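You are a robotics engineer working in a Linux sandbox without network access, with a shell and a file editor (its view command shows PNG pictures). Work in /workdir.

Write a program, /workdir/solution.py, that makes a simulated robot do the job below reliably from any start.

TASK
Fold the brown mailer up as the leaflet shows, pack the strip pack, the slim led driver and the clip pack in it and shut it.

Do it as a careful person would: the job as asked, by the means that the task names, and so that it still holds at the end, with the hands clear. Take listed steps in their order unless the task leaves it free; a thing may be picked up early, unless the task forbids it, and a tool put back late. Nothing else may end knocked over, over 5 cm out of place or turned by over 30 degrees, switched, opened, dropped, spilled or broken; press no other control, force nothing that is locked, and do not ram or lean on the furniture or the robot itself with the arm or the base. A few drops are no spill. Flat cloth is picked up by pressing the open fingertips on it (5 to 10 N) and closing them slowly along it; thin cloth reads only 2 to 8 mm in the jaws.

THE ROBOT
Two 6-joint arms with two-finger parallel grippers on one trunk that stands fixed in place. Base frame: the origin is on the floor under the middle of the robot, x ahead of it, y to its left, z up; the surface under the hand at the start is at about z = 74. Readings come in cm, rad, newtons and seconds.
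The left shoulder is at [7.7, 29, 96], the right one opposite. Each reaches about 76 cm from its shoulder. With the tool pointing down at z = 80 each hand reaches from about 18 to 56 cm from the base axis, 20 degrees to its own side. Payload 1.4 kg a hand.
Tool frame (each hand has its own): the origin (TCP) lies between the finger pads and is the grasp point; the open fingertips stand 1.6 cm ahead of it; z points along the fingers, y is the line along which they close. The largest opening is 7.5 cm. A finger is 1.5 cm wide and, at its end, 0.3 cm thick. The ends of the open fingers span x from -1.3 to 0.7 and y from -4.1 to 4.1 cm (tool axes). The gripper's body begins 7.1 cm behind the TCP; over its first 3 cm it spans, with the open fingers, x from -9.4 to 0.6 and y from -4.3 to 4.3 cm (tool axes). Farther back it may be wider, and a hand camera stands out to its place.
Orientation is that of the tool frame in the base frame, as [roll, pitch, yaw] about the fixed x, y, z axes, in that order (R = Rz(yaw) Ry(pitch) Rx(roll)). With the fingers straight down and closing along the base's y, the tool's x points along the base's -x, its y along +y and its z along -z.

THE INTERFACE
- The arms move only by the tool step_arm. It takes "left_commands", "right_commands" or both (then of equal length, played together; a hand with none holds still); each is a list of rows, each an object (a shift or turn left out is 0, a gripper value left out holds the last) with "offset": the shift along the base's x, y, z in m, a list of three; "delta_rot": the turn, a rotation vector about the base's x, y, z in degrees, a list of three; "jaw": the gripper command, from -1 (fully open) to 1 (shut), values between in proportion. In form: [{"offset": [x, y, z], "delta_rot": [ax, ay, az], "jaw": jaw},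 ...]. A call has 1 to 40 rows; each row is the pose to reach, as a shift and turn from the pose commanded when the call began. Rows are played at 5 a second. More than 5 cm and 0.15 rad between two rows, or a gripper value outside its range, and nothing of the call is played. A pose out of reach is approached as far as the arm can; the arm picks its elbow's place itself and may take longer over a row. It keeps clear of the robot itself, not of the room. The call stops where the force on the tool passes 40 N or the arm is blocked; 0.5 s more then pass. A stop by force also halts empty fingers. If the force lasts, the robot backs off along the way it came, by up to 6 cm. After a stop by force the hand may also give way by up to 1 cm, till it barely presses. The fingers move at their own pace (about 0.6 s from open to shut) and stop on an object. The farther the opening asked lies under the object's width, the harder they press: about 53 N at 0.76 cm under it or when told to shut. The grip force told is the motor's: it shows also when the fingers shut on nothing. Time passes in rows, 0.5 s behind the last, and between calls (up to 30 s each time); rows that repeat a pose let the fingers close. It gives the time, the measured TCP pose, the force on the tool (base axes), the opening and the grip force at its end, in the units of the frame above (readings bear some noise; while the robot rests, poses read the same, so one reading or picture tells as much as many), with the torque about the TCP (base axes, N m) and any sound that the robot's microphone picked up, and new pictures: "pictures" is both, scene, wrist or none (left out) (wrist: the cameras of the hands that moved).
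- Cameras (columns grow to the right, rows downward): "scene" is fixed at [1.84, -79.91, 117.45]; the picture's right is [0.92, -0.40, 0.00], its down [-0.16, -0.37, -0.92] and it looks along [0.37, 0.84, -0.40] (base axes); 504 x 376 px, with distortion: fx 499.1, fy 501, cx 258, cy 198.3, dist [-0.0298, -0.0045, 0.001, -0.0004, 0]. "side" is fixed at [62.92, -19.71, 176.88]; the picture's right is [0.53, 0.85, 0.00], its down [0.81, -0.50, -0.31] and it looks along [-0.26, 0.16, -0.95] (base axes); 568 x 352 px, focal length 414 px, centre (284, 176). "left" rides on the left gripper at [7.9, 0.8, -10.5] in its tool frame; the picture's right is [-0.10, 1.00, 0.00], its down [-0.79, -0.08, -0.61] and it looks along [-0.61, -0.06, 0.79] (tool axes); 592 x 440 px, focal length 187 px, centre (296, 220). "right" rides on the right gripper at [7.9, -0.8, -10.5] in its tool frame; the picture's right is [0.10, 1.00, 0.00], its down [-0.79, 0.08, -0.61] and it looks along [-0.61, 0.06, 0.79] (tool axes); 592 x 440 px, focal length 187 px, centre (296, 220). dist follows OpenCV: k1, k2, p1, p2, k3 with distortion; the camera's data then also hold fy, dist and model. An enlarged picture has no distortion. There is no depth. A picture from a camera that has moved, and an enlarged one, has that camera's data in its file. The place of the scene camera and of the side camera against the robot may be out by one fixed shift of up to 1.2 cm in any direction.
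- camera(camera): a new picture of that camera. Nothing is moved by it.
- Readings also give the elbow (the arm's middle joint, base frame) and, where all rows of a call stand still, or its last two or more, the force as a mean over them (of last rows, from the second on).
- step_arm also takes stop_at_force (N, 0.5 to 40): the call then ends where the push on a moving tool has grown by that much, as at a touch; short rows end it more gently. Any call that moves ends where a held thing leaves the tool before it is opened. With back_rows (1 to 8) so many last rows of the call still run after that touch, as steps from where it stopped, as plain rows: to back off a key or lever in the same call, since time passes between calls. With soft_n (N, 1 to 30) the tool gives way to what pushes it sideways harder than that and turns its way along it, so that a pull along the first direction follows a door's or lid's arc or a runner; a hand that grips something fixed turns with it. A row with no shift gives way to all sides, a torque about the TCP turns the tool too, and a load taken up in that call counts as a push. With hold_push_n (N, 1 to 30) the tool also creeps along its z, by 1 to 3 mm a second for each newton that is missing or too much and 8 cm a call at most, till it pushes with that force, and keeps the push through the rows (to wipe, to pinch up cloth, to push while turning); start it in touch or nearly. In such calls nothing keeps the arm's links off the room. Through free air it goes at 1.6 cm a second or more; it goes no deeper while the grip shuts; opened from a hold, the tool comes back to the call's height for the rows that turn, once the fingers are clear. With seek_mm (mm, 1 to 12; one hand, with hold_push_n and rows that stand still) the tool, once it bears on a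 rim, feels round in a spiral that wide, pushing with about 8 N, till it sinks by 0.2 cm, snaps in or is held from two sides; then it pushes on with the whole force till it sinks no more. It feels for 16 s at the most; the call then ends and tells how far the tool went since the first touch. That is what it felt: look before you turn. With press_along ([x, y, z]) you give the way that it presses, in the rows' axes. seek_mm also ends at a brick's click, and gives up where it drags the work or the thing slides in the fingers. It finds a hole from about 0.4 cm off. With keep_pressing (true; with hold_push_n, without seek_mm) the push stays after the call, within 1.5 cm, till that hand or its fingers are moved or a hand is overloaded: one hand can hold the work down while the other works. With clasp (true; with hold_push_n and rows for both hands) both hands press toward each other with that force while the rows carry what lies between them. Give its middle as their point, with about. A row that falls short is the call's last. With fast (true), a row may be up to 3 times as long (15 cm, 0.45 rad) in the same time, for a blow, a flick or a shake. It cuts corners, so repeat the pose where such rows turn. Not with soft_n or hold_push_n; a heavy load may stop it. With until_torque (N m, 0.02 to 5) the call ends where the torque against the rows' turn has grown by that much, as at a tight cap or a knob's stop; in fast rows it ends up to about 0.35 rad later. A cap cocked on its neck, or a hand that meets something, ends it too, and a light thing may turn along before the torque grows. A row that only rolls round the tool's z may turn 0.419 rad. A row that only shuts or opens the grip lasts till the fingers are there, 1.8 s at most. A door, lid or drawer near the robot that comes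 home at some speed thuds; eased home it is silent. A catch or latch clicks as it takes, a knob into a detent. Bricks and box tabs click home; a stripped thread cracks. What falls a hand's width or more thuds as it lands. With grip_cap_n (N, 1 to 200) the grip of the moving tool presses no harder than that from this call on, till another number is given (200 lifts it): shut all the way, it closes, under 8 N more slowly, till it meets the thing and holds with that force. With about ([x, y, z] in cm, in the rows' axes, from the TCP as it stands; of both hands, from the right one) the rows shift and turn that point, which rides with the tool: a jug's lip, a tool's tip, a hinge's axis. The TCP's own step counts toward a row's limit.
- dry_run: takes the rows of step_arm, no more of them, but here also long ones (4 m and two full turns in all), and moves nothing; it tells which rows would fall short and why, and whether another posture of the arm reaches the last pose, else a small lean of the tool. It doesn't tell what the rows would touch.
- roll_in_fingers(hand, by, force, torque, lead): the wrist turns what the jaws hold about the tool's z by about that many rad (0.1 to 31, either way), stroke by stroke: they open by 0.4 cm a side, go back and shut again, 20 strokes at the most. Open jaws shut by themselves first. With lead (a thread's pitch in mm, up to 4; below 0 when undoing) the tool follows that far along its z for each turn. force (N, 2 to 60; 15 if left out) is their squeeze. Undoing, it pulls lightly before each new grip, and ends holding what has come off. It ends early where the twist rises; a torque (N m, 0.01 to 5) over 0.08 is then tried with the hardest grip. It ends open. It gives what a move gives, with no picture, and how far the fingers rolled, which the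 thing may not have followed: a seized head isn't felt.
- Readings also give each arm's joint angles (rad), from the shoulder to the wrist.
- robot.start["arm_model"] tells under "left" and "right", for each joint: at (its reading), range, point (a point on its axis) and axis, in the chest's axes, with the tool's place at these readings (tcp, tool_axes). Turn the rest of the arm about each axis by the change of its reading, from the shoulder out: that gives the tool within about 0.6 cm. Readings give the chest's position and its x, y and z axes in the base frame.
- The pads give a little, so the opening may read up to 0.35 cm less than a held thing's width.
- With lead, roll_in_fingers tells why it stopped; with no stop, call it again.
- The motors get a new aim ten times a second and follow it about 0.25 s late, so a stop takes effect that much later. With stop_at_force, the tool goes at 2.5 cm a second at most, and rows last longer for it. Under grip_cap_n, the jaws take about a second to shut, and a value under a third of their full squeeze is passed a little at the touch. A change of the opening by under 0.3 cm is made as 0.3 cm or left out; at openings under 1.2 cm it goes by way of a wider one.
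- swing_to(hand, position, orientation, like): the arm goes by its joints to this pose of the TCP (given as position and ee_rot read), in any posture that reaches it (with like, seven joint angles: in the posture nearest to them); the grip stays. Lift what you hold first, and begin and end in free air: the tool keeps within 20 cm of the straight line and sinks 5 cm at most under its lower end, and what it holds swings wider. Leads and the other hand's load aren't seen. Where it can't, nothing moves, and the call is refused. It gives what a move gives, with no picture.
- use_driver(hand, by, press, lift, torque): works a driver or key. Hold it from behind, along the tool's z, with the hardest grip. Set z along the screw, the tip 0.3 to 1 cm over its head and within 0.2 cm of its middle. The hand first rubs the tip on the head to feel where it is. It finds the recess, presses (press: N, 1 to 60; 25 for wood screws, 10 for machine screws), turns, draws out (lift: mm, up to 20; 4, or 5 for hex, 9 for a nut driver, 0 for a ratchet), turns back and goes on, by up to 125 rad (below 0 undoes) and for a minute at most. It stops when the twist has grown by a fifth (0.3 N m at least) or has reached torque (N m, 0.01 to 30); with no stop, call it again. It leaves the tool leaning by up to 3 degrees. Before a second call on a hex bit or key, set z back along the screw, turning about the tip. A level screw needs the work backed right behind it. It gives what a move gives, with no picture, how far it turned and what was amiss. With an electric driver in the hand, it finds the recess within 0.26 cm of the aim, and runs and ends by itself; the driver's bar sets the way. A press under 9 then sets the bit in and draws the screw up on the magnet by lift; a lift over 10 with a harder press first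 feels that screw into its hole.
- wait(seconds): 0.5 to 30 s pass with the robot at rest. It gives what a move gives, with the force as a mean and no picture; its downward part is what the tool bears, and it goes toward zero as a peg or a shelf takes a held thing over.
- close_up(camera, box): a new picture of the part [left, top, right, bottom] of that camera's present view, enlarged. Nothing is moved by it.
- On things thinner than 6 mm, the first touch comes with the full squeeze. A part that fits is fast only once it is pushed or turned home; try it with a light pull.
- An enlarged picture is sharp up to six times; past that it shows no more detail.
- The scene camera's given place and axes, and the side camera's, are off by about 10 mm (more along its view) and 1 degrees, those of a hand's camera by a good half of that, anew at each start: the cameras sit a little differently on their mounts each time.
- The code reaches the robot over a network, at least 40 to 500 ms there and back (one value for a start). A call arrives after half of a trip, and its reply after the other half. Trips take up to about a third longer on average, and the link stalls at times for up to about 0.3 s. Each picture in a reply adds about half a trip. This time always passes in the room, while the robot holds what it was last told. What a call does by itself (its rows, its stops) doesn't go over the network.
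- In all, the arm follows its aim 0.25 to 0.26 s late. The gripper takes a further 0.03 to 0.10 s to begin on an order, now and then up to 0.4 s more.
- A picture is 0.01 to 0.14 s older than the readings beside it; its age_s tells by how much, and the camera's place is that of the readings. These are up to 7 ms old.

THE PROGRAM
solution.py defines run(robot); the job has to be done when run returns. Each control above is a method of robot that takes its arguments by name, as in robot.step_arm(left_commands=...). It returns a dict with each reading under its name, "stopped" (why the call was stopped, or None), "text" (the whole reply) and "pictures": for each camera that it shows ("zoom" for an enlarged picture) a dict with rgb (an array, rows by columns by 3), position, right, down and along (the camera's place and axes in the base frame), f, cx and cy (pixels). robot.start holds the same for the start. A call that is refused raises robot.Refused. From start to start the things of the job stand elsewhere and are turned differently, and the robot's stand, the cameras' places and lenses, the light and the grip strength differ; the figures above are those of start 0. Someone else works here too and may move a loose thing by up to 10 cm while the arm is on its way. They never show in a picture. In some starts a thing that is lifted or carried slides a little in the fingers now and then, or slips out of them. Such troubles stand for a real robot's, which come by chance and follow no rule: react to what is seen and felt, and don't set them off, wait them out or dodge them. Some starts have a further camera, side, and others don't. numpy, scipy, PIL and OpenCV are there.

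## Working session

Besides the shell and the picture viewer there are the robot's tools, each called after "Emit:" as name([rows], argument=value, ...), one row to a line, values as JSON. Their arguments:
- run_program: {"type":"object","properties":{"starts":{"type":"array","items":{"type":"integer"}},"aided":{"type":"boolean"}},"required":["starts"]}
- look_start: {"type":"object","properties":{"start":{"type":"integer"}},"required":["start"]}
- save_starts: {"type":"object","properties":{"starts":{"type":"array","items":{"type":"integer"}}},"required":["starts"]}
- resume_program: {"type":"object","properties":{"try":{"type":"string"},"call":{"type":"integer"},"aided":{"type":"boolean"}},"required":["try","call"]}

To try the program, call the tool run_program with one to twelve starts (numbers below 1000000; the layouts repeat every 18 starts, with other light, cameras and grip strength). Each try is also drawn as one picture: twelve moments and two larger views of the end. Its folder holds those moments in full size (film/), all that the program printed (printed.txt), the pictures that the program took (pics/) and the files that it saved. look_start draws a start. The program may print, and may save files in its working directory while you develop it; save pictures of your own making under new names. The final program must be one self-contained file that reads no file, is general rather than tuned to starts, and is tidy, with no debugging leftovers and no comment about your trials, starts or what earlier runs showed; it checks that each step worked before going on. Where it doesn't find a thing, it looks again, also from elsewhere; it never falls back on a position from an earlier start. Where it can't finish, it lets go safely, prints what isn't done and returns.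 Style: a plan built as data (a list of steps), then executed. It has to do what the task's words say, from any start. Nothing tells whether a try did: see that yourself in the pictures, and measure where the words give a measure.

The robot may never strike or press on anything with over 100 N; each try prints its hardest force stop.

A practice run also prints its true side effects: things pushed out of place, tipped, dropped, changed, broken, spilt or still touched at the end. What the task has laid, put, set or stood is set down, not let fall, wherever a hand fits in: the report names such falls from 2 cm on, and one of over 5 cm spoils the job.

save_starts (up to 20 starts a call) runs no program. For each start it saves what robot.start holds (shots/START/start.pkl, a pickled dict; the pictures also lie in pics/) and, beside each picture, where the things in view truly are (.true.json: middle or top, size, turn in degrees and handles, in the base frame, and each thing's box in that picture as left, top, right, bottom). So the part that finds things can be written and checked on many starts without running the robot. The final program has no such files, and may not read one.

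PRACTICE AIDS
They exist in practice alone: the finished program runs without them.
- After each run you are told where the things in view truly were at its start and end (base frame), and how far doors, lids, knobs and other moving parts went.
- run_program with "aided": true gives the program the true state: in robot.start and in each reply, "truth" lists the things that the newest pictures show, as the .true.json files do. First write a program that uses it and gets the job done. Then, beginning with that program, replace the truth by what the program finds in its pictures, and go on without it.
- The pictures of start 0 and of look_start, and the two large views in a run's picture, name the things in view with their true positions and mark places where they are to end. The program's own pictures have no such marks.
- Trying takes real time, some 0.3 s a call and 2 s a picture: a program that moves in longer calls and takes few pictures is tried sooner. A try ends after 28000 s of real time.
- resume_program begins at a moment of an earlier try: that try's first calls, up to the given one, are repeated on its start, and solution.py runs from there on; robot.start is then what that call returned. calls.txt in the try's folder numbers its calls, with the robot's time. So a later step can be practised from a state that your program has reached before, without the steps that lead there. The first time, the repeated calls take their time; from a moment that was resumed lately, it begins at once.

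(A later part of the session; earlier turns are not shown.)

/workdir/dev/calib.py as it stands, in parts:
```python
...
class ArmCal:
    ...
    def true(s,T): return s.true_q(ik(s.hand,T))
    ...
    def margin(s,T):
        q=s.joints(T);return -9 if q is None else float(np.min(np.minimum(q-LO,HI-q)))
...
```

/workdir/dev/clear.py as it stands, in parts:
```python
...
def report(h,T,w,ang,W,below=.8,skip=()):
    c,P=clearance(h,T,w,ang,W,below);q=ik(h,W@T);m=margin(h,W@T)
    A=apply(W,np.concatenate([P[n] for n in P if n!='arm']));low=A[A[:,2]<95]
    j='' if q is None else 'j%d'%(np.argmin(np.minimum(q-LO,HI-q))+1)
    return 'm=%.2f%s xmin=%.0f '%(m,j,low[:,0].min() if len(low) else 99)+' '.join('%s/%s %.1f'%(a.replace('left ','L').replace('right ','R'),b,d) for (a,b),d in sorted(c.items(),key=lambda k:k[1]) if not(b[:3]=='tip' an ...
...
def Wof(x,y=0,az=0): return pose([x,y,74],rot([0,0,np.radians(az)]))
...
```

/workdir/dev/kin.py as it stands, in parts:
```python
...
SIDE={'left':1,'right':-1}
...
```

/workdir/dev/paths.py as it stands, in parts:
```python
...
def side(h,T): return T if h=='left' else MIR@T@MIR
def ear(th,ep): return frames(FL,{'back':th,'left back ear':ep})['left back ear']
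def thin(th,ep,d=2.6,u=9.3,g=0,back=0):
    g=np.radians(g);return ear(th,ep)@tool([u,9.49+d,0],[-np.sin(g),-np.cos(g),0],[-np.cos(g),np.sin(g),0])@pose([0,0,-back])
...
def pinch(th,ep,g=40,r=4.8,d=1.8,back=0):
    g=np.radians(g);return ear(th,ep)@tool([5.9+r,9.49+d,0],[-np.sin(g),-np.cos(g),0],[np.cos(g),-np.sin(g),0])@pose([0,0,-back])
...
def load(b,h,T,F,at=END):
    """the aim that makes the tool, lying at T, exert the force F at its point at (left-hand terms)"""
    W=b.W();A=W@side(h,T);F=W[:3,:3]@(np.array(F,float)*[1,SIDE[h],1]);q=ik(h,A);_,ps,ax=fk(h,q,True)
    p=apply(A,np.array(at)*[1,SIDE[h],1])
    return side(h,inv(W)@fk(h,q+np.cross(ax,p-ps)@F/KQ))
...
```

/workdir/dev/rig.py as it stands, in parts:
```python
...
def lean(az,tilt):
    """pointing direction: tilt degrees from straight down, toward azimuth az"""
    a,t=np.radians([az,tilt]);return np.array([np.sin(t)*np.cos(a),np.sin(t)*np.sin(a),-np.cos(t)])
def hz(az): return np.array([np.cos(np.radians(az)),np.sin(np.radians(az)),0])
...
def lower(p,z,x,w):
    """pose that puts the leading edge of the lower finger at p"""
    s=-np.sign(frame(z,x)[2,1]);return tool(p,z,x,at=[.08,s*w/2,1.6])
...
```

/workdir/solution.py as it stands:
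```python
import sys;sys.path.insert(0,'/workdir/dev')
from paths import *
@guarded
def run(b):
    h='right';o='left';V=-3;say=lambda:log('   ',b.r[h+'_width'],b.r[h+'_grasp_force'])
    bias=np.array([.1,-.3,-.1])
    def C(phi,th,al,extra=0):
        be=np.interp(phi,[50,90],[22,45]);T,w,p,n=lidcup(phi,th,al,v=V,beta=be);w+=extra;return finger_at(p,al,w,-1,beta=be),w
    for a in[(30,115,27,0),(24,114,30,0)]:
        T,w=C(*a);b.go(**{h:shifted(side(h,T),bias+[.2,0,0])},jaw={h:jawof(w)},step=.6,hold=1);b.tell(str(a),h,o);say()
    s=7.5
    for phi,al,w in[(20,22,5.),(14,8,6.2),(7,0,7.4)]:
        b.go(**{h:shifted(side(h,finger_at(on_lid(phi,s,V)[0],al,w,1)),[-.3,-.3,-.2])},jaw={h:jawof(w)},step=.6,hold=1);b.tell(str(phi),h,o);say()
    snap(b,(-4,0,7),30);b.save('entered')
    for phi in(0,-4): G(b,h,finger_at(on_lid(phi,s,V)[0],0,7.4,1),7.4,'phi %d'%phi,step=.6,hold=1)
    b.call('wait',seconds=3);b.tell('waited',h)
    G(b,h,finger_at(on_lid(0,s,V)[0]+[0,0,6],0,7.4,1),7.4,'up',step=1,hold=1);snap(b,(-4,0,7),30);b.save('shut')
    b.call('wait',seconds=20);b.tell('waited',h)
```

```bash
cd /workdir && cat dev/kin.py dev/mot.py dev/card.py dev/calib.py
```

```text
import numpy as np
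from scipy.spatial.transform import Rotation as Ro
SIDE={'left':1,'right':-1}
LO=np.array([-2.583,-1.535,0.035,-1.535,0.035,-2.059]);HI=np.array([3.019,2.059,3.054,1.535,3.106,2.059])
def rot(v):
    v=np.asarray(v,float);a=np.sqrt(v@v)
    if a<1e-12: return np.eye(3)
    x,y,z=v/a;K=np.array([[0,-z,y],[z,0,-x],[-y,x,0]])
    return np.eye(3)+np.sin(a)*K+(1-np.cos(a))*K@K
def rotvec(R): return Ro.from_matrix(R).as_rotvec()
def pose(p=(0,0,0),R=None):
    T=np.eye(4);T[:3,3]=p
    if R is not None:T[:3,:3]=R
    return T
def inv(T):
    R=T[:3,:3].T;return pose(-R@T[:3,3],R)
def hinge(p,v):
    R=rot(v);p=np.asarray(p,float);return pose(p-R@p,R)
def apply(T,P): return np.asarray(P,float)@T[:3,:3].T+T[:3,3]
def unit(v): v=np.asarray(v,float);return v/np.linalg.norm(v)
def chain(hand):
    s=SIDE[hand];y=30.*s
    P=np.array([[6,y,92],[8,y,96],[8,y,122.4],[32.5,y,128.4],[39.9,y,128.4],[43.43,y,128.4]])
    A=np.array([[0,0,-s],[0,1,0],[0,1,0],[0,1,0],[0,0,s],[-s,0,0]],float)
    return P,A,pose([56.53,y,124.0],np.array([[0,0,1],[0,1,0],[-1,0,0.]]))
Q0=np.array([0,0,np.pi/2,0,np.pi/2,0])
def fk(hand,q,full=False):
    P,A,E=chain(hand);T=np.eye(4);ps=[];ax=[]
    for j in range(6):
        ps.append(apply(T,P[j]));ax.append(T[:3,:3]@A[j])
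        T=T@hinge(P[j],A[j]*(q[j]-Q0[j]))
    return (T@E,np.array(ps),np.array(ax)) if full else T@E
def ik(hand,T):
    """joint angles (may lie outside the ranges), or None when too far"""
    s=SIDE[hand];x,z=T[:3,0],T[:3,2]
    W=T[:3,3]-16.63*z-4.4*x-[6,30*s,96]
    az=np.arctan2(W[1],W[0]);e=np.array([np.cos(az),np.sin(az),0]);n=np.array([-e[1],e[0],0])
    yaw=np.arcsin(np.clip(z@n,-1,1));pitch=np.arctan2(-z[2],z@e)
    if pitch<-1.5: pitch+=2*np.pi
    r=W@e-2-7.4*np.cos(pitch);h=W[2]+7.4*np.sin(pitch)
    L1,L2=26.4,np.hypot(24.5,6);d=np.hypot(r,h)
    if d>=L1+L2-1e-6 or d<3: return None
    q2=np.arctan2(r,h)-np.arccos((L1**2+d*d-L2**2)/(2*L1*d))
    bend=np.pi-np.arccos((L1**2+L2**2-d*d)/(2*L1*L2))
    q3=bend+np.arctan2(6,24.5)
    q4=pitch-q2-(q3-np.pi/2)
    x0=-np.sin(pitch)*e-np.cos(pitch)*np.array([0,0,1.])
    roll=np.arctan2(np.cross(x0,x)@z,x0@x)
    return np.array([-s*az,q2,q3,q4,np.pi/2+s*yaw,-s*roll])
def margin(hand,T):
    q=ik(hand,T)
    return -9 if q is None else float(np.min(np.minimum(q-LO,HI-q)))
def frame(z,x):
    z=unit(z);x=np.asarray(x,float);x=unit(x-(x@z)*z)
    return np.stack([x,np.cross(z,x),z],1)
if __name__=='__main__':
    rng=np.random.default_rng(0)
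    for h in SIDE:
        e=0
        for i in range(300):
            q=rng.uniform([-1,-.5,.6,-1.4,.3,-2],[1,1.2,2.2,1.4,2.8,2]);T=fk(h,q);q2=ik(h,T)
            if np.abs(q2-q).max()>1e-6: e+=1
        print(e)
    print(fk('left',[0.54227, 0.27786, 1.61879, 1.24058, 1.56591, 0.53809]))
import numpy as np, pickle, re
from kin import *
def read_pose(r,h): return pose(r[h+'_position'],Ro.from_euler('xyz',r[h+'_ee_rot']).as_matrix())
def read_q(r,h): return np.array(r[h+'_joint angles'])[[0,1,3,4,5,6]]
def blend(A,B,t): return pose(A[:3,3]+t*(B[:3,3]-A[:3,3]),rot(t*rotvec(B[:3,:3]@A[:3,:3].T))@A[:3,:3])
def glide(h,A,B):
    qa,qb=ik(h,A),ik(h,B)
    if qa is None or qb is None or np.linalg.norm(rotvec(B[:3,:3]@A[:3,:3].T))<1: return lambda t:blend(A,B,t)
    return lambda t:pose(A[:3,3]+t*(B[:3,3]-A[:3,3]),fk(h,qa+t*(qb-qa))[:3,:3])
class Short(Exception): pass
def fmt(a,n=2): return np.round(np.asarray(a,float),n).tolist()
class Bot:
    def __init__(s,robot):
        s.robot=robot;s.r=robot.start;s.n=0
        s.cmd={h:read_pose(s.r,h) for h in SIDE};s.truth={};s.note(s.r);s.log=[]
    def note(s,r):
        for t in r.get('truth',[]): s.truth[t['name']]=t
        s.last={t['name']:t for t in r.get('truth',[])}
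    def at(s,h): return read_pose(s.r,h)
    def call(s,name,**k):
        r=getattr(s.robot,name)(**k);s.n+=name!='dry_run' or 1;s.note(r)
        if 'left_position' in r:
            s.r=r
            odd=[l for l in r['text'].split('\n') if not l.startswith(('clock','left_','right_','chest','left joints','right joints','stops so far'))]
            if odd: print('  note #%d:'%s.n,odd)
        return r
    def rows(s,paths,jaw=None,**k):
        """paths: hand -> list of poses, one per row"""
        n=len(next(iter(paths.values())));i=0;s.short=False
        while i<n:
            a={}
            for h,P in paths.items():
                C=s.cmd[h];rows=[]
                for j,T in enumerate(P[i:i+40]):
                    d={'offset':((T[:3,3]-C[:3,3])/100).tolist(),'delta_rot':np.degrees(rotvec(T[:3,:3]@C[:3,:3].T)).tolist()}
                    if jaw and h in jaw: d['jaw']=float(np.clip(jaw[h][i+j] if np.ndim(jaw[h]) else jaw[h],-1,1))
                    rows.append(d)
                a[h+'_commands']=rows
            r=s.call('step_arm',**a,**k)
            if r['stopped'] and 'left the tool' in r['stopped'] and not getattr(s,'carrying',False):
                for h in paths: s.cmd[h]=s.at(h)
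                i+=max(0,int(re.search(r'row (\d+)',r['stopped']).group(1))-1);s.slips=getattr(s,'slips',0)+1
                if s.slips>20: raise Short()
                continue
            if r['stopped'] or 'out of reach' in r['text']:
                print('  stopped:',r['stopped']);s.short=True
                for h in paths: s.cmd[h]=s.at(h)
                if 'stop_at_force' not in k: raise Short()
                return r
            for h,P in paths.items(): s.cmd[h]=P[min(i+40,n)-1]
            with open('trace.pkl','ab') as f: pickle.dump((s.n,dict(s.cmd),{k:v for k,v in r.items() if k not in('pictures','text')}),f)
            i+=40
        return r
    def move(s,step=2.5,turn=0.12,jaw=None,hold=0,opts={},**way):
        """way: hand -> pose or list of poses (same count for both hands)"""
        way={h:([w] if np.ndim(w)==2 else list(w)) for h,w in way.items()}
        ends=[];paths={h:[] for h in way};cur={h:s.cmd[h] for h in way}
        for i in range(len(next(iter(way.values())))):
            n=1
            seg={h:glide(h,cur[h],way[h][i]) for h in way}
            for h in way:
                A,B=cur[h],way[h][i];R=[seg[h](t)[:3,:3] for t in np.linspace(0,1,7)]
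                n=max(n,int(np.ceil(np.linalg.norm(B[:3,3]-A[:3,3])/step-1e-6)),int(np.ceil(6*max(np.linalg.norm(rotvec(b@a.T)) for a,b in zip(R,R[1:]))/turn-1e-6)))
            for h in way:
                paths[h]+=[seg[h]((k+1)/n) for k in range(n)];cur[h]=way[h][i]
            ends.append(len(paths[h])-1)
        if jaw: jaw={h:(np.interp(np.arange(ends[-1]+1+hold),ends,j) if np.ndim(j) else j) for h,j in jaw.items()}
        for h in way:
            paths[h]+=[paths[h][-1]]*hold
            m=min(margin(h,T) for T in paths[h])
            if m<-.02: print('  !! out of range',h,round(m,2),fmt(paths[h][-1][:3,3]));raise Short()
        return s.rows(paths,jaw,**opts)
    def dry(s,h,T):
        C=s.cmd[h]
        t=s.robot.dry_run(**{h+'_commands':[{'offset':((T[:3,3]-C[:3,3])/100).tolist(),'delta_rot':np.degrees(rotvec(T[:3,:3]@C[:3,:3].T)).tolist()}]})['text'];s.n+=1
        return t
    def cam(s,c):
        return s.call('camera',camera=c)['pictures'][c]
    def zoom(s,c,box):
        return s.call('close_up',camera=c,box=[int(b) for b in box])['pictures']['zoom']
    def show(s,tag,h):
        T=s.at(h);C=s.cmd[h]
        print(tag,f"#{s.n} t={s.r['clock']}",h,'p',fmt(T[:3,3]),'err',fmt(T[:3,3]-C[:3,3]),fmt(np.degrees(rotvec(T[:3,:3]@C[:3,:3].T)),1),'F',s.r.get(h+'_mean force',s.r[h+'_force']),'w',s.r[h+'_width'],s.r.get('sound',''))
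    def angles(s):
        return {n.replace('brown mailer ',''):t['now'] for n,t in s.last.items() if 'now' in t}
def project(c,P):
    d=np.asarray(P,float)-c['position'];z=d@c['along']
    return np.stack([c['cx']+c['f']*(d@c['right'])/z,c['cy']+c.get('fy',c['f'])*(d@c['down'])/z],-1)
def zoom_on(b,cam,P,size):
    c=b.robot.start["pictures"][cam] if cam in b.robot.start["pictures"] and cam not in SIDE else b.cam(cam)
    H,W=c['rgb'].shape[:2];x,y=project(c,P);w=max(c['f']*size/np.linalg.norm(np.asarray(P)-c['position']),W/6.);h=w*H/W
    w=min(w,W);h=min(h,H)
    x=np.clip(x,w/2,W-w/2);y=np.clip(y,h/2,H-h/2)
    return b.zoom(cam,[x-w/2,y-h/2,x+w/2,y+h/2])
DOWN=frame([0,0,-1],[-1,0,0])
import numpy as np, cv2
from kin import *
TH=0.27
def _mirror(poly,su,sv): return [(su*u,sv*v) for u,v in poly]
def _both(half): return half+[(u,-v) for u,v in half[::-1]]
def build():
    """name -> (parent, hinge point, hinge axis, outline) in the flat blank's frame"""
    P={'base':(None,None,None,[(5.9,9.84),(-5.9,9.84),(-5.9,-9.84),(5.9,-9.84)])}
    P['front']=('base',(-5.9,0),(0,1),_both([(-11.6,0.01),(-11.73,.5),(-12.1,.9),(-12.65,1.05),(-12.65,9.6),(-5.9,9.6)]))
    P['back']=('base',(5.9,0),(0,-1),_both([(12.7,9.6),(5.9,9.6)]))
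    P['lid']=('back',(12.66,0),(0,-1),_both([(24.2,8.8),(12.66,8.8)]))
    P['tuck']=('lid',(24.15,0),(0,-1),_both([(30.3,6.1),(30.13,6.95),(29.65,7.65),(28.95,8.13),(28.1,8.3),(24.15,8.3)]))
    ear=[(6.3,9.49),(6.3,14.7),(6.65,15.05),(10.9,15.05),(12.25,12.6),(12.45,9.49)]
    wing=[(13.05,8.7),(13.15,9.7),(13.55,10.7),(14.2,11.65),(15.15,12.65),(16.4,13.6),(17.9,14.55),(21.55,14.55),(23.55,8.7)]
    for h,s in SIDE.items():
        P[h+' front ear']=('front',(0,s*9.49),(s,0),_mirror(ear,-1,s))
        P[h+' back ear']=('back',(0,s*9.49),(s,0),_mirror(ear,1,s))
        P[h+' wing']=('lid',(0,s*8.7),(s,0),_mirror(wing,1,s))
        P[h+' outer']=('base',(0,s*9.84),(s,0),_mirror([(6.08,9.84),(6.08,16.62),(-6.08,16.62),(-6.08,9.84)],1,s))
        P[h+' top']=(h+' outer',(0,s*16.53),(s,0),_mirror([(5.68,16.53),(5.66,17.21),(-5.66,17.21),(-5.68,16.53)],1,s))
        P[h+' inner']=(h+' top',(0,s*17.21),(s,0),_mirror([(5.66,17.21),(5.33,23.83),(-5.33,23.83),(-5.66,17.21)],1,s))
    return P
PANELS=build();NAMES=list(PANELS);IDX={n:i for i,n in enumerate(NAMES)}
SLOTS=[[(a*1.92,s*9.02),(a*4.36,s*9.02),(a*4.36,s*9.46),(a*1.92,s*9.46)] for a in(1,-1) for s in(1,-1)]
def frames(B,ang):
    """pose of every panel; B is the base's (mid-plane), ang in degrees by name"""
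    F={}
    for n,(par,p,a,_) in PANELS.items():
        F[n]=B if par is None else F[par]@hinge([*p,0],np.array([*a,0.])*np.radians(ang.get(n,0)))
    return F
def inside(poly,uv):
    poly=np.asarray(poly);a=poly[:,None];b=np.roll(poly,-1,0)[:,None];x,y=uv[None,:,0],uv[None,:,1]
    cross=(a[...,1]>y)!=(b[...,1]>y)
    with np.errstate(all='ignore'): xs=a[...,0]+(y-a[...,1])*(b[...,0]-a[...,0])/(b[...,1]-a[...,1])
    return (cross&(x<xs)).sum(0)%2==1
def samples(gap=0.5):
    """points on the outlines: panel, place, outward normal, and whether the edge is a cut (1) or a crease (0)"""
    out=[]
    def walk(i,poly,sign):
        poly=np.array(poly,float);area=np.sum(poly[:,0]*np.roll(poly[:,1],-1)-poly[:,1]*np.roll(poly[:,0],-1))
        for a,b in zip(poly,np.roll(poly,-1,0)):
            L=np.linalg.norm(b-a);t=(b-a)/L;nrm=sign*np.sign(area)*np.array([t[1],-t[0]]);k=int(round(L/gap))
            for j in range(k): out.append([i,*(a+(b-a)*(j+.5)/k),*nrm,1 if sign>0 else 2])
    for n in NAMES: walk(IDX[n],PANELS[n][3],1)
    for s in SLOTS: walk(0,s,-1)
    S=np.array(out);probe=S[:,1:3]+0.06*S[:,3:5]
    for n in NAMES:
        S[inside(PANELS[n][3],probe)&(S[:,0]!=IDX[n])&(S[:,5]==1),5]=0
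    return S
S=samples()
class View:
    def __init__(s,pic):
        s.rgb=pic['rgb'];s.T=pose(pic['position'],np.stack([pic['right'],pic['down'],pic['along']],1))
        u,_,v=np.linalg.svd(s.T[:3,:3]);s.T[:3,:3]=u@v
        s.f=np.array([pic['f'],pic.get('fy',pic['f'])]);s.c=np.array([pic['cx'],pic['cy']])-.5;s.dist=np.array(pic.get('dist',np.zeros(5)),float)
        im=s.rgb.astype(np.float32);s.lum=im.mean(2)
        s.warm=im[...,0]-im[...,2];s.hue=s.warm/(s.lum+8)
    def pix(s,P,T=None):
        d=apply(inv(s.T if T is None else T),P);z=np.maximum(d[...,2:],.5);x=d[...,:2]/z
        if s.dist.any():
            k1,k2,p1,p2,_=s.dist;r=np.minimum((x*x).sum(-1,keepdims=True),2);a,b=x[...,:1],x[...,1:]
            x=x*(1+k1*r+k2*r*r)+np.concatenate([2*p1*a*b+p2*(r+2*a*a),p1*(r+2*b*b)+2*p2*a*b],-1)
        return x*s.f+s.c
    def get(s,im,px):
        px=px.astype(np.float32);sh=px.shape[:-1];px=px.reshape(-1,sh[-1],2) if len(sh)>1 else px[None]
        return cv2.remap(im,px[...,0],px[...,1],cv2.INTER_LINEAR,borderValue=np.nan).reshape(sh)
def twist(x): return pose(x[:3],rot(x[3:6]))
def fit_flat(v,B,T,reach=(25,16,10,6,4,3,3),dbg=False):
    """true camera pose from the flat blank's outline"""
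    E=S[S[:,5]>0];gapedge=(np.abs(np.abs(E[:,1])-6.2)<.25)&(np.abs(E[:,2])<15.1)&(np.abs(E[:,2])>9.4)&(E[:,5]==1)
    E=E[~gapedge]
    P=apply(B,np.c_[E[:,1:3],np.full(len(E),TH/2)]);Tn=np.c_[-E[:,4],E[:,3],0*E[:,0]]@B[:3,:3].T;Nn=np.c_[E[:,3:5],0*E[:,0]]@B[:3,:3].T
    x=np.zeros(6);prior=1/np.array([2,2,2,.1,.1,.1])
    for R in reach:
        C=T@twist(x);p=v.pix(P,C);t=v.pix(P+.05*Tn,C)-p;t/=np.linalg.norm(t,axis=1,keepdims=True)+1e-9
        n=np.c_[t[:,1],-t[:,0]];o=((v.pix(P+.05*Nn,C)-p)*n).sum(1);n*=np.sign(o)[:,None]
        k=np.arange(-R-3,R+3.01,.5);q=p[:,None]+k[None,:,None]*n[:,None]
        w=v.get(v.warm,q);l=v.get(v.lum,q);h=v.get(v.hue,q)
        g=w[:,4:-8]-w[:,8:-4];kk=k[6:-6]
        ok=(h[:,:-12]>.33)&(h[:,12:]<h[:,:-12]-.17)&(l[:,12:]>.33*l[:,:-12])
        slot=E[:,5]==2;ok[slot]=(h[slot,:-12]>.33)&(R<=4)&(np.abs(o[slot,None])*20*.44>3)
        g=np.where(ok&np.isfinite(g),g,0);sc=g*np.exp(-.5*(kk/R)**2);j=np.clip(sc.argmax(1),1,len(kk)-2);i=np.arange(len(j))
        a,b,c=g[i,j-1],g[i,j],g[i,j+1];d=kk[j]+.5*np.clip(.5*(a-c)/np.minimum(a-2*b+c,-1e-6),-.5,.5)
        use=(b>12)&(apply(inv(C),P)[:,2]>2)
        tgt=(p*n).sum(1)+d;Pu,nu,tu=P[use],n[use],tgt[use]
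        f=lambda y:(v.pix(Pu,T@twist(y))*nu).sum(1)-tu
        for it in range(3):
            r=f(x);J=np.stack([(f(x+1e-5*e)-r)/1e-5 for e in np.eye(6)],1);W=1/(1+(r/(R/5))**2)/(R/3)**2
            H=J.T@(J*W[:,None])+np.diag(prior**2);x=x-np.linalg.solve(H,J.T@(W*r)+prior**2*x)
    r=f(x);return T@twist(x),int((np.abs(r)<1).sum()),float(np.median(np.abs(r))),H,(np.nonzero(use)[0],r,E)
def draw(v,F,T=None,scale=1):
    im=cv2.resize(v.rgb[...,::-1],None,fx=scale,fy=scale,interpolation=cv2.INTER_CUBIC).copy()
    for n in NAMES:
        E=S[S[:,0]==IDX[n]];P=apply(F[n],np.c_[E[:,1:3],np.full(len(E),TH/2)])
        for (x,y),z in zip((v.pix(P,T)+.5)*scale-.5,apply(inv(v.T if T is None else T),P)[:,2]):
            if z>1 and abs(x)<5000 and abs(y)<5000: cv2.circle(im,(int(round(x)),int(round(y))),1,(255,0,0),-1)
    return im
def true_base(s):
    import json,glob
    T={}
    for f in glob.glob(f'/workdir/shots/{s%18}/pics/*.true.json'):
        for t in json.load(open(f))['things']: T[t['name']]=t
    return base_from(T)
def base_from(T):
    ref={'front wall':(-5.9,0),'back wall':(5.9,0),'lid':(12.66,0)}
    for h,s in SIDE.items(): ref.update({h+' outer wall':(0,s*9.84),h+' wall top':(0,s*16.53),h+' inner wall':(0,s*17.21),h+' front ear':(-9.32,s*9.49),h+' back ear':(9.32,s*9.49)})
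    A=[(0,0)];Q=[T['brown mailer']['centre'][:2]]
    for k,p in ref.items():
        if 'brown mailer '+k in T: A.append(p);Q.append(T['brown mailer '+k]['pivot'][:2])
    A=np.array(A)@[1,1j];Q=np.array(Q)@[1,1j];a=np.angle(np.sum((Q-Q.mean())*np.conj(A-A.mean())));c=Q.mean()-A.mean()*np.exp(1j*a)
    return pose([c.real,c.imag,74+TH/2],rot([0,0,a]))
import numpy as np, cv2
from kin import *
from card import *
from scipy.optimize import least_squares
TIP=np.array([0.42,0.16,1.6])   # the corner of a fingertip that the hand's camera sees foremost
def find_tips(v,T,width):
    """pixels of the two fingertips' ends; T is the tool pose that goes with the view"""
    out=[];K=4
    for s in (-1,1):
        y=s*(width/2+TIP[1]);p=v.pix(apply(T,[TIP[0],y,TIP[2]]));back=v.pix(apply(T,[TIP[0],y+s*.2,TIP[2]-2.5]))
        L=np.linalg.norm(back-p);d=(back-p)/L;n=np.array([-d[1],d[0]]);R=1.1*L
        a=np.arange(-R,1.6*R,1/K*L/25);c=np.arange(-R,R,1/K*L/25)
        px=p+a[:,None,None]*d+c[None,:,None]*n;im=v.get(v.lum,px)
        if not np.isfinite(im).all(): return None
        dark=np.percentile(im[-len(a)//6:],8);light=np.median(im[:len(a)//3])
        if light<1.6*dark+10: return None
        _,lab=cv2.connectedComponents((im<(dark+light)/2).astype(np.uint8));k=np.bincount(lab[-1][lab[-1]>0]).argmax()
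        ys,xs=np.nonzero(lab==k);top=ys.min()
        if top==0: return None
        out.append(p+a[top]*d+c[xs[(ys>top+K)&(ys<top+3*K)]].mean()*n)
    return np.array(out)
class ArmCal:
    SIG=np.r_[[1.5,1.,.6],[.012]*3,[.015]*3,[.06]*3,[.6,.6,.9],[.012]*3]
    def __init__(s,hand,X0): s.hand=hand;s.X0=X0;s.set(np.zeros(18))
    def set(s,x):
        s.x=x;o=pose([6,30*SIDE[s.hand],92]);s.base=o@twist(x[:6])@inv(o);s.dq=x[6:12];s.X=s.X0@twist(x[12:18])
    def true_q(s,q): return s.base@fk(s.hand,q+s.dq)
    def true(s,T): return s.true_q(ik(s.hand,T))
    def joints(s,T):
        q=ik(s.hand,inv(s.base)@T);return None if q is None else q-s.dq
    def margin(s,T):
        q=s.joints(T);return -9 if q is None else float(np.min(np.minimum(q-LO,HI-q)))
    def told(s,T): return fk(s.hand,s.joints(T))
def solve(cals,views,tips,B,fixB=False):
    """views: (hand, q, camera pose in the blank's frame, weight matrix); tips: (hand, width, directions)"""
    hs=list(cals);N=18*len(hs)
    def res(x,parts=False):
        Bx=B@twist([x[N],x[N+1],0,0,0,x[N+2]]);r=[]
        for i,h in enumerate(hs): cals[h].set(x[18*i:18*i+18])
        for h,q,C,L in views:
            e=inv(Bx@C)@cals[h].true_q(q)@cals[h].X;r.append(L@np.r_[e[:3,3],rotvec(e[:3,:3])])
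        if parts: return np.array(r),Bx
        r=[a/(1+a@a/40)**.25 for a in r]
        for h,w,d in tips:
            P=apply(inv(cals[h].X),[[TIP[0],s*(w/2+TIP[1]),TIP[2]] for s in(-1,1)]);r.append((P[:,:2]/P[:,2:]-d).ravel()/.0015)
        return np.concatenate(r+[x[18*i:18*i+18]/ArmCal.SIG for i in range(len(hs))]+[x[N:]/(1e-3 if fixB else 10)])
    x=least_squares(res,np.r_[np.concatenate([cals[h].x for h in hs]),0,0,0],max_nfev=8).x
    return res(x,True)
def weight(H):
    """whitening of a view's pose error: the fit's own doubt plus that of the arm"""
    cov=np.linalg.inv(H)+np.diag([.05**2]*3+[.003**2]*3)
    return np.linalg.cholesky(np.linalg.inv(cov)).T
```

```bash
cd /workdir && cat dev/clear.py dev/mock.py; python3 - <<'E'
import sys;sys.path.insert(0,'dev')
src=open('dev/paths.py').read()
import re
i=src.rfind('def swept');print(src[i:i+420])
E
python3 -c "
import pickle
for r in pickle.load(open('tmp/lay.pkl','rb')): print(r)" | head -20; ls shots/0 shots/0/pics
```

```text
"""offline clearance of a hand against the mailer and the table (mailer frame, z from the table)"""
import numpy as np
from kin import *
from card import *
def _line(a,b,g=.35): a,b=np.array(a,float),np.array(b,float);n=max(2,int(np.linalg.norm(b-a)/g)+1);return a+(b-a)*np.linspace(0,1,n)[:,None]
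def _finger():
    P=[]
    for z in np.r_[np.arange(1.6,-6.4,-.3),-6.4]:
        x0=np.interp(-z,[-1.6,3.6,5.2],[-.45,-5.5,-9.4]);t=np.interp(-z,[-1.6,1,5.1],[.22,.65,2.5])
        c=[(x0,0,z),(.6,0,z),(.6,t,z),(x0,t,z)]
        for a,b in zip(c,c[1:]+c[:1]): P.append(_line(a,b,.5))
    return np.concatenate(P)
FINGER=_finger()
def _box(lo,hi,g=.8):
    A=[np.linspace(l,h,max(2,int((h-l)/g)+1)) for l,h in zip(lo,hi)];G=np.stack(np.meshgrid(*A),-1).reshape(-1,3)
    return G[(np.isclose(G,lo)|np.isclose(G,hi)).any(1)]
def _cyl(a,b,r,g=1.2):
    a,b=np.array(a,float),np.array(b,float);F=frame(b-a,[.3,.5,.81]);t=np.linspace(0,2*np.pi,14,endpoint=False)
    ring=np.cos(t)[:,None]*F[:,0]+np.sin(t)[:,None]*F[:,1]
    return np.concatenate([(_line(a,b,g)[:,None]+r*ring).reshape(-1,3),a+.5*r*ring,b+.5*r*ring])
RAIL=_box([-9.4,-4.4,-8.6],[.6,4.4,-6.4]);CYL=_cyl([-4.4,0,-8.6],[-4.4,0,-19.5],2.9)
CAM={h:np.concatenate([_box([7.2,.8*s-1.1,-13.3],[9.6,.8*s+1.1,-10.6],.6),_line([-1.5,0,-12.3],[8,.8*s,-12.3])]) for h,s in SIDE.items()}
def hand_parts(h,T,w,W):
    near=FINGER[:,2]>.7;P={}
    for s,n in((1,'+'),(-1,'-')):
        f=FINGER*[1,s,1]+[0,s*w/2,0];P['tip'+n]=apply(T,f[near]);P['fin'+n]=apply(T,f[~near])
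    P.update(rail=apply(T,RAIL),cyl=apply(T,CYL),cam=apply(T,CAM[h]))
    q=ik(h,W@T)
    if q is not None:
        _,ps,ax=fk(h,q,True);ps=apply(inv(W),ps);ax=ax@W[:3,:3];a=ax[4]*-SIDE[h]*-1
        P['j5']=_cyl(ps[4]+3*a,ps[4]+9*a,3.4);P['j4']=_cyl(ps[3]-4*ax[3],ps[3]+4*ax[3],3.6);P['arm']=_cyl(ps[2],ps[3],3.2,2.5)
    return P
def poly_dist(poly,Q):
    poly=np.asarray(poly,float);a=poly[:,None];d=np.roll(poly,-1,0)[:,None]-a;r=Q[None,:,:2]-a
    t=np.clip((r*d).sum(-1)/np.maximum((d*d).sum(-1),1e-9),0,1);e=np.linalg.norm(r-t[...,None]*d,axis=-1).min(0)
    e[inside(poly,Q[:,:2])]=0
    return np.hypot(e,Q[:,2])-TH/2
def clearance(h,T,w,ang,W,below=1.):
    F=frames(pose([0,0,TH/2]),ang);P=hand_parts(h,T,w,W);names=list(P);A=np.concatenate([P[n] for n in names]);lab=np.repeat(np.arange(len(names)),[len(P[n]) for n in names]);out={}
    for i,n in enumerate(names):
        z=P[n][:,2].min()
        if z<below: out['table',n]=z
    for n in NAMES:
        Q=apply(inv(F[n]),A);m=np.abs(Q[:,2])<below+.2
        if not m.any() or abs(F[n][2,2])>.999 and F[n][2,3]<.3: continue
        d=poly_dist(PANELS[n][3],Q[m])
        for i in np.unique(lab[m][d<below]): out[n,names[i]]=d[lab[m]==i].min()
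    return out,P
def report(h,T,w,ang,W,below=.8,skip=()):
    c,P=clearance(h,T,w,ang,W,below);q=ik(h,W@T);m=margin(h,W@T)
    A=apply(W,np.concatenate([P[n] for n in P if n!='arm']));low=A[A[:,2]<95]
    j='' if q is None else 'j%d'%(np.argmin(np.minimum(q-LO,HI-q))+1)
    return 'm=%.2f%s xmin=%.0f '%(m,j,low[:,0].min() if len(low) else 99)+' '.join('%s/%s %.1f'%(a.replace('left ','L').replace('right ','R'),b,d) for (a,b),d in sorted(c.items(),key=lambda k:k[1]) if not(b[:3]=='tip' and (a in skip or 'all' in skip)))
def gap(P,Q):
    from scipy.spatial import cKDTree
    return cKDTree(np.concatenate(list(P.values()))).query(np.concatenate(list(Q.values())))[0].min()
def Wof(x,y=0,az=0): return pose([x,y,74],rot([0,0,np.radians(az)]))
def worst(h,T,w,angs,W,skip=(),cap=3.,table=True):
    """smallest clearance over several states; the tips and, near them, the fingers may touch the panels in skip"""
    best=(cap,'')
    for A in angs:
        c,_=clearance(h,T,w,A,W,cap)
        for (a,p),d in c.items():
            if p[:3] in('tip','fin') and (a in skip): 
                if p[:3]=='tip' or d>.2: continue
            if d<best[0]: best=(d,a+'/'+p)
    return best
def search(f,x0,sig,n=300,seed=0,lo=None,hi=None):
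    rng=np.random.default_rng(seed);x=np.array(x0,float);fx=f(x);sig=np.array(sig,float)
    for i in range(n):
        y=x+sig*rng.standard_normal(len(x))*rng.choice([1,.4,.15])
        if lo is not None: y=np.clip(y,lo,hi)
        fy=f(y)
        if fy[0]>=fx[0]: x,fx=y,fy
    return np.round(x,1).tolist(),fx
"""dry check of solution.py from a saved state: python3 dev/mock.py <clock of the state>"""
import sys,os,glob,pickle,runpy,numpy as np
sys.path.insert(0,'/workdir/dev');os.chdir('/workdir/tmp')
from paths import *
import paths,rig
f=sorted(glob.glob('/workdir/states/%s*'%sys.argv[1]),key=os.path.getmtime)[-1];st=pickle.load(open(f,'rb'));k=[float(a) for a in os.path.basename(f)[:-4].split('_')]
class R:
    def __init__(s):
        s.T={h:st['cmd'][h].copy() for h in SIDE};s.w={h:0 for h in SIDE};s.t=k[0];s.start=s.reply();s.start.update(left_position=k[1:4],right_position=k[4:7])
    def reply(s):
        r={'clock':round(s.t,1),'stopped':None,'text':'','pictures':{}}
        for h in SIDE: r.update({h+'_position':s.T[h][:3,3].tolist(),h+'_ee_rot':Ro.from_matrix(s.T[h][:3,:3]).as_euler('xyz').tolist(),h+'_force':[0,0,0],h+'_width':.2,h+'_grasp_force':0})
        return r
    def step_arm(s,**a):
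        for h in SIDE:
            rows=a.get(h+'_commands')
            if rows:
                d=rows[-1];s.T[h]=pose(s.T[h][:3,3]+100*np.array(d['offset']),rot(np.radians(d['delta_rot']))@s.T[h][:3,:3]);n=len(rows)
        s.t+=n*.2+.7;return s.reply()
    def wait(s,seconds): s.t+=seconds;return s.reply()
Rig.save=lambda s,t:None;paths.snap=lambda *a,**k:None;Rig.cam=lambda s,c:None
Rig.tell=lambda s,tag,*h:setattr(s,'tag',tag)
paths.locate=rig.locate=lambda b:None
if os.path.exists('log.txt'): os.remove('log.txt')
r=R();runpy.run_path('/workdir/solution.py')['run'](r)
print('mock time',round(r.t-k[0]),[l.strip() for l in open('log.txt') if '!!' in l or 'ABORT' in l])
def swept(wall,th,ep,off=.35,rho=4.5):
    e,v=SWEEP[wall];az,tilt,x,r=[np.interp(ep,e,c) for c in np.transpose(v)];return sweep(wall,th,ep,az,tilt,x,rho,r,off)
def clamp(back=0,v=6,r=4.2,g=33,th=90):
    """grip on the front wall from above, camera outward"""
    g=np.radians(g);F=frames(FL,{'front':th})['front'];up=np.array([-1.,0,0]);out=np.array([0,1.,0])
    return F@tool([-5.9-r,v,0],-np.cos(g)*up-np.sin(g)*out
(np.float64(33.58471323278487), np.float64(-1.8743555411037947), np.float64(-20.770245073573918))
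(np.float64(30.110862120100368), np.float64(-14.018491846475953), np.float64(-13.678310166349274))
(np.float64(36.33745358139585), np.float64(6.0914978905975605), np.float64(-6.6878084439255785))
(np.float64(26.779292133071145), np.float64(-10.39910444770624), np.float64(-22.22790805761351))
(np.float64(27.72967333255443), np.float64(2.1612917229257174), np.float64(-1.458081727427097))
(np.float64(41.819359808264835), np.float64(-4.062440669002026), np.float64(-16.507212758439948))
(np.float64(30.628533005672764), np.float64(-8.927185541165196), np.float64(-16.480584871664703))
(np.float64(30.875833520150003), np.float64(9.437274702049583), np.float64(-35.790794723218006))
(np.float64(31.913969167293963), np.float64(0.2246092964398736), np.float64(21.49087226374809))
(np.float64(33.134493982782224), np.float64(-17.368234473720747), np.float64(1.819833098256823))
(np.float64(35.23840726941902), np.float64(0.41014719842988007), np.float64(-6.60102091122646))
(np.float64(44.35835635541497), np.float64(-2.128760136932941), np.float64(-4.92469655420227))
(np.float64(32.89744476993346), np.float64(-3.363710635126288), np.float64(14.084723338547736))
(np.float64(31.242881646512778), np.float64(5.326968950128187), np.float64(6.027837177879916))
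(np.float64(27.140521586586672), np.float64(-4.222713492196168), np.float64(-31.725282205010096))
(np.float64(32.93088774466599), np.float64(-2.88636408632839), np.float64(-13.44129680731083))
(np.float64(38.378476170455656), np.float64(3.6086545811168973), np.float64(-24.80764420883043))
(np.float64(34.35198612757145), np.float64(8.906578635338946), np.float64(-31.625265680167253))
shots/0:
pics
start.pkl

shots/0/pics:
000_left.json
000_left.png
000_left.true.json
000_right.json
000_right.png
000_right.true.json
000_scene.json
000_scene.png
000_scene.true.json
000_side.json
000_side.png
000_side.true.json
```

```bash
cd /workdir && python3 - <<'E'
import pickle,numpy as np,cv2
ims=[]
for s in range(18):
    st=pickle.load(open(f'shots/{s}/start.pkl','rb'));im=st['pictures']['scene']['rgb'][...,::-1].copy()
    im=cv2.resize(im,(336,250),interpolation=cv2.INTER_AREA);cv2.putText(im,str(s),(5,20),0,.7,(0,255,255),2);ims.append(im)
cv2.imwrite('tmp/a.png',np.vstack([np.hstack(ims[i:i+5]+[ims[0]*0]*(5-len(ims[i:i+5]))) for i in range(0,18,5)]))
E
```

```text
(no output)
```

View /workdir/tmp/a.png

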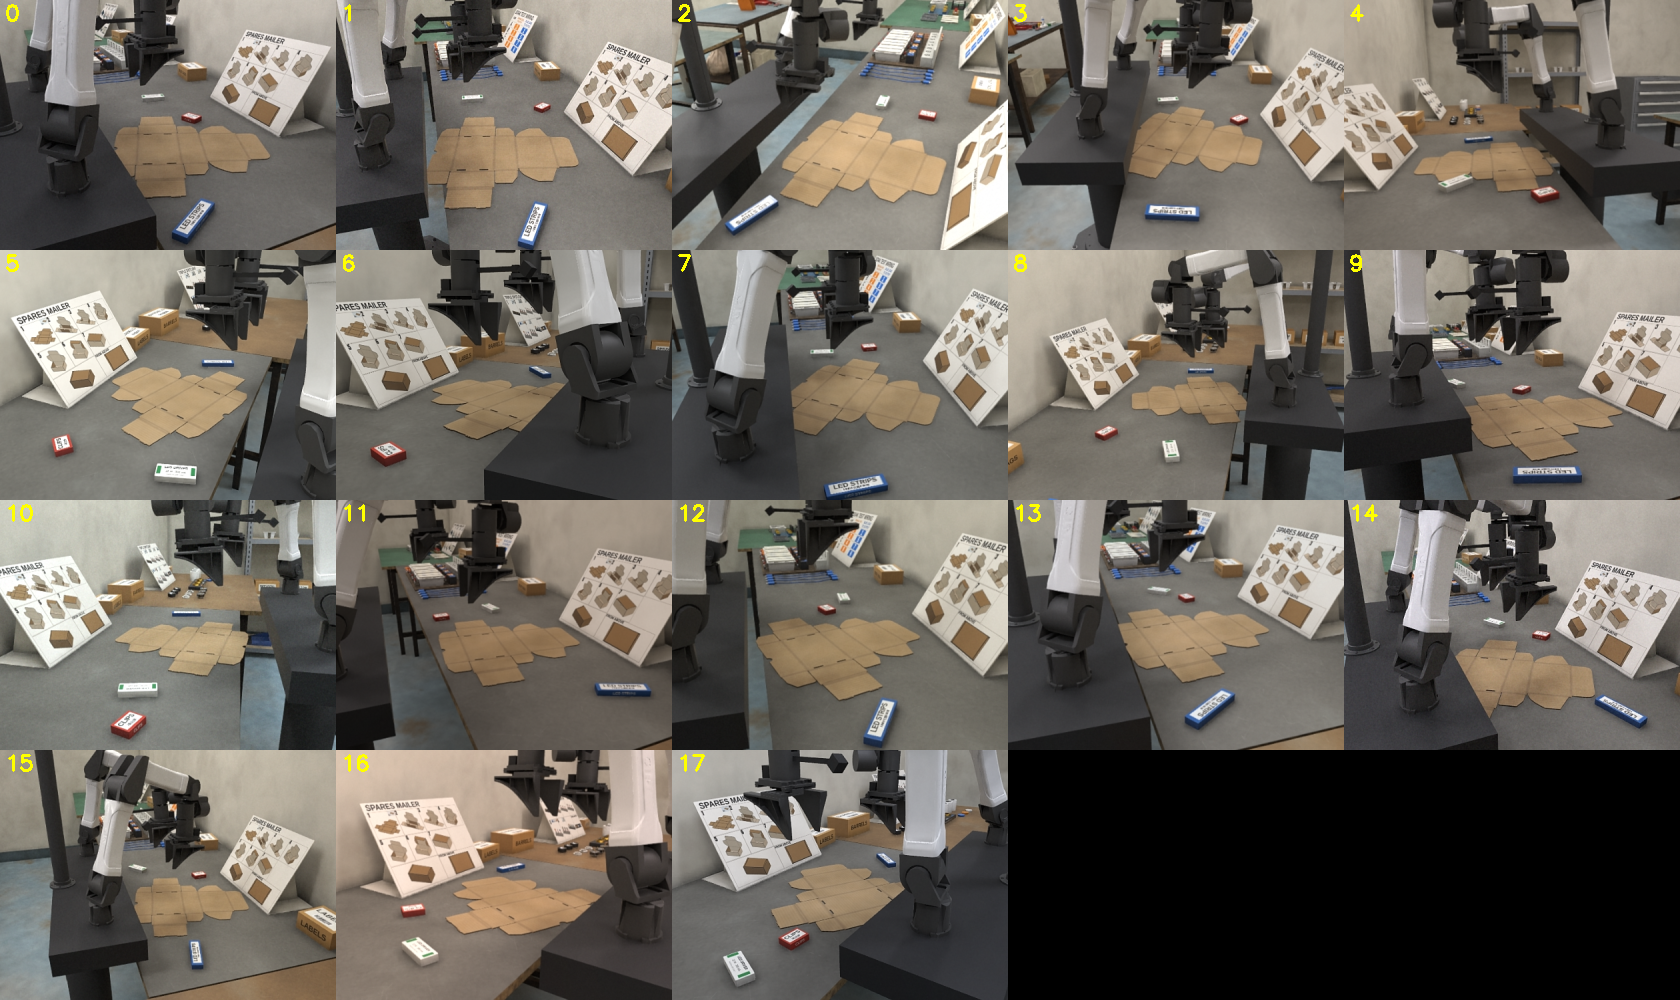

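```bash
cd /workdir && cat > tmp/q1.py <<'E'
import sys;sys.path.insert(0,'/workdir/dev')
from paths import *
from clear import *
import json,glob
lay=pickle.load(open('tmp/lay.pkl','rb'));IT={}
for s in range(18):
    T={}
    for f in glob.glob(f'shots/{s}/pics/*.true.json'):
        for t in json.load(open(f))['things']: T[t['name']]=t
    x,y,az=lay[s];W=Wof(x,y,az);o=[]
    for h in SIDE:
        o.append([round(min(margin(h,W@side(h,thin(0,45,2.2,9,g))),margin(h,W@side(h,lower([9.3,15,0],lean(-90,50),hz(180),2)))),2) for g in(0,11,22)])
    it={n:(round(T[n]['centre'][0]),round(T[n]['centre'][1]),round(T[n]['yaw'])) if n in T else None for n in('strip pack','slim led driver','clip pack')};IT[s]=it
    print(s,fmt(lay[s],0),o,list(it.values()))
pickle.dump(IT,open('tmp/items.pkl','wb'))
W=Wof(37)
for th in(50,56,62,68):
    print(th,'thin0',report('left',thin(th,42,2.2,9,0),.2,{'back':th,'left back ear':42},W,1.2,('left back ear',)))
    print(th,'thin11',report('left',thin(th,42,2.2,9,11),.2,{'back':th,'left back ear':42},W,1.2,('left back ear',)))
    print(th,'thin22',report('left',thin(th,42,2,9,22),.2,{'back':th,'left back ear':42},W,1.2,('left back ear',)))
    for g,r in((46,3.7),(52,4.2),(58,4.4)): print(th,'pinch',g,report('left',pinch(th,0,g,r,2.1),3,{'back':th},W,1.2,('left back ear',)))
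E
python3 tmp/q1.py
```

```text
0 [34.0, -2.0, -21.0] [[0.22, -9, -9], [0.7, 0.7, 0.69]] [(28, -34, 35), (48, 39, -11), (52, 13, -64)]
1 [30.0, -14.0, -14.0] [[0.68, 0.43, -9], [0.69, 0.69, 0.4]] [(38, -46, 55), (36, 26, -6), (61, 10, 31)]
2 [36.0, 6.0, -7.0] [[0.49, 0.15, -9], [0.71, 0.71, 0.43]] [(26, -25, -113), (42, 40, -89), (59, 35, 174)]
3 [27.0, -10.0, -22.0] [[0.66, 0.25, -9], [0.59, 0.66, 0.66]] [(27, -48, 175), (26, 18, 8), (52, -1, -145)]
4 [28.0, 2.0, -1.0] [[0.66, 0.66, 0.43], [0.67, 0.67, 0.6]] [(38, -27, -171), (44, 20, 38), (23, 31, 17)]
5 [42.0, -4.0, -17.0] [[-9, -9, -9], [0.68, 0.68, 0.32]] [(43, -34, 23), (33, 27, -162), (63, 30, -39)]
6 [31.0, -9.0, -16.0] [[0.66, 0.25, -9], [0.66, 0.66, 0.61]] [(38, -42, -47), (21, 14, -75), (44, 28, -21)]
7 [31.0, 9.0, -36.0] [[-9, -9, -9], [0.24, 0.24, 0.24]] [(27, -32, 3), (29, 38, 173), (49, 40, 0)]
8 [32.0, 0.0, 21.0] [[0.64, 0.64, 0.64], [0.31, -9, -9]] [(41, -30, -168), (36, 44, -68), (58, 38, 67)]
9 [33.0, -17.0, 2.0] [[0.78, 0.77, 0.45], [0.35, 0.19, -0.24]] [(29, -48, 161), (24, 23, 109), (44, 7, 36)]
10 [35.0, 0.0, -7.0] [[0.66, 0.34, -9], [0.67, 0.67, 0.39]] [(47, -32, 11), (47, 36, 14), (45, 49, -107)]
11 [44.0, -2.0, -5.0] [[-9, -9, -9], [0.66, -9, -9]] [(66, -40, -24), (59, 32, 102), (38, 29, 4)]
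12 [33.0, -3.0, 14.0] [[0.72, 0.72, 0.69], [0.47, 0.15, -9]] [(39, -37, 55), (51, 35, 84), (42, 25, 108)]
13 [31.0, 5.0, 6.0] [[0.66, 0.66, 0.42], [0.67, 0.67, 0.14]] [(31, -30, -147), (39, 48, 138), (47, 36, 102)]
14 [27.0, -4.0, -32.0] [[0.22, -9, -9], [0.26, 0.26, 0.26]] [(50, -34, 107), (42, 33, 119), (54, 14, -51)]
15 [33.0, -3.0, -13.0] [[0.66, 0.23, -9], [0.67, 0.67, 0.64]] [(32, -38, 74), (29, 34, 127), (54, 18, 3)]
16 [38.0, 4.0, -25.0] [[-9, -9, -9], [0.8, 0.78, 0.68]] [(64, -27, -106), (45, 40, 162), (62, 25, 57)]
17 [34.0, 9.0, -32.0] [[-9, -9, -9], [0.46, 0.46, 0.46]] [(43, -25, -41), (38, 48, 158), (36, 34, -96)]
50 thin0 m=0.63j4 xmin=27 Lback ear/fin+ -0.0 Lback ear/fin- -0.0 table/cam 0.5
50 thin11 m=0.81j3 xmin=31 Lback ear/fin+ -0.0 Lback ear/fin- -0.0
50 thin22 m=0.86j5 xmin=33 Lback ear/fin- -0.0 Lback ear/fin+ -0.0 Lwing/fin+ 1.2
50 pinch 46 m=0.02j4 xmin=41 table/fin- -0.8 table/rail -0.5
50 pinch 52 m=-0.10j4 xmin=42 table/fin- 0.5 table/rail 0.9
50 pinch 58 m=-0.22j4 xmin=43 Lwing/rail 0.9
56 thin0 m=0.43j4 xmin=25 table/cam -0.6 Lback ear/fin+ -0.0 Lback ear/fin- -0.0
56 thin11 m=0.71j3 xmin=29 Lback ear/fin+ -0.0 Lback ear/fin- -0.0
56 thin22 m=0.88j5 xmin=32 Lback ear/fin- -0.0 Lback ear/fin+ -0.0 Lwing/fin+ 1.2
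56 pinch 46 m=0.20j4 xmin=41 table/fin- -0.4 table/rail 0.1
56 pinch 52 m=0.12j4 xmin=42 table/fin- 1.0
56 pinch 58 m=0.04j4 xmin=43 Lwing/rail 0.9
62 thin0 m=0.22j4 xmin=23 table/cam -1.7 Lback ear/fin- -0.0 Lback ear/fin+ -0.0
62 thin11 m=0.62j3 xmin=27 Lback ear/fin+ -0.0 Lback ear/fin- -0.0 table/cam 1.0
62 thin22 m=0.80j3 xmin=31 Lback ear/fin- -0.0 Lback ear/fin+ -0.0 Lwing/fin+ 1.2
62 pinch 46 m=0.38j4 xmin=40 table/fin- 0.1 table/rail 0.6
62 pinch 52 m=0.30j4 xmin=41 
62 pinch 58 m=0.24j4 xmin=42 Lwing/rail 0.9
68 thin0 m=0.01j4 xmin=22 table/cam -2.7 Lback ear/fin- -0.0 Lback ear/fin+ -0.0
68 thin11 m=0.53j4 xmin=25 Lback ear/fin- -0.0 Lback ear/fin+ -0.0 table/cam -0.0
68 thin22 m=0.69j3 xmin=29 Lback ear/fin- -0.0 Lback ear/fin+ -0.0 Lwing/fin+ 1.2
68 pinch 46 m=0.41j6 xmin=40 table/fin- 0.6 table/rail 1.1
68 pinch 52 m=0.39j6 xmin=41 
68 pinch 58 m=0.36j6 xmin=41 Lwing/rail 0.9
```

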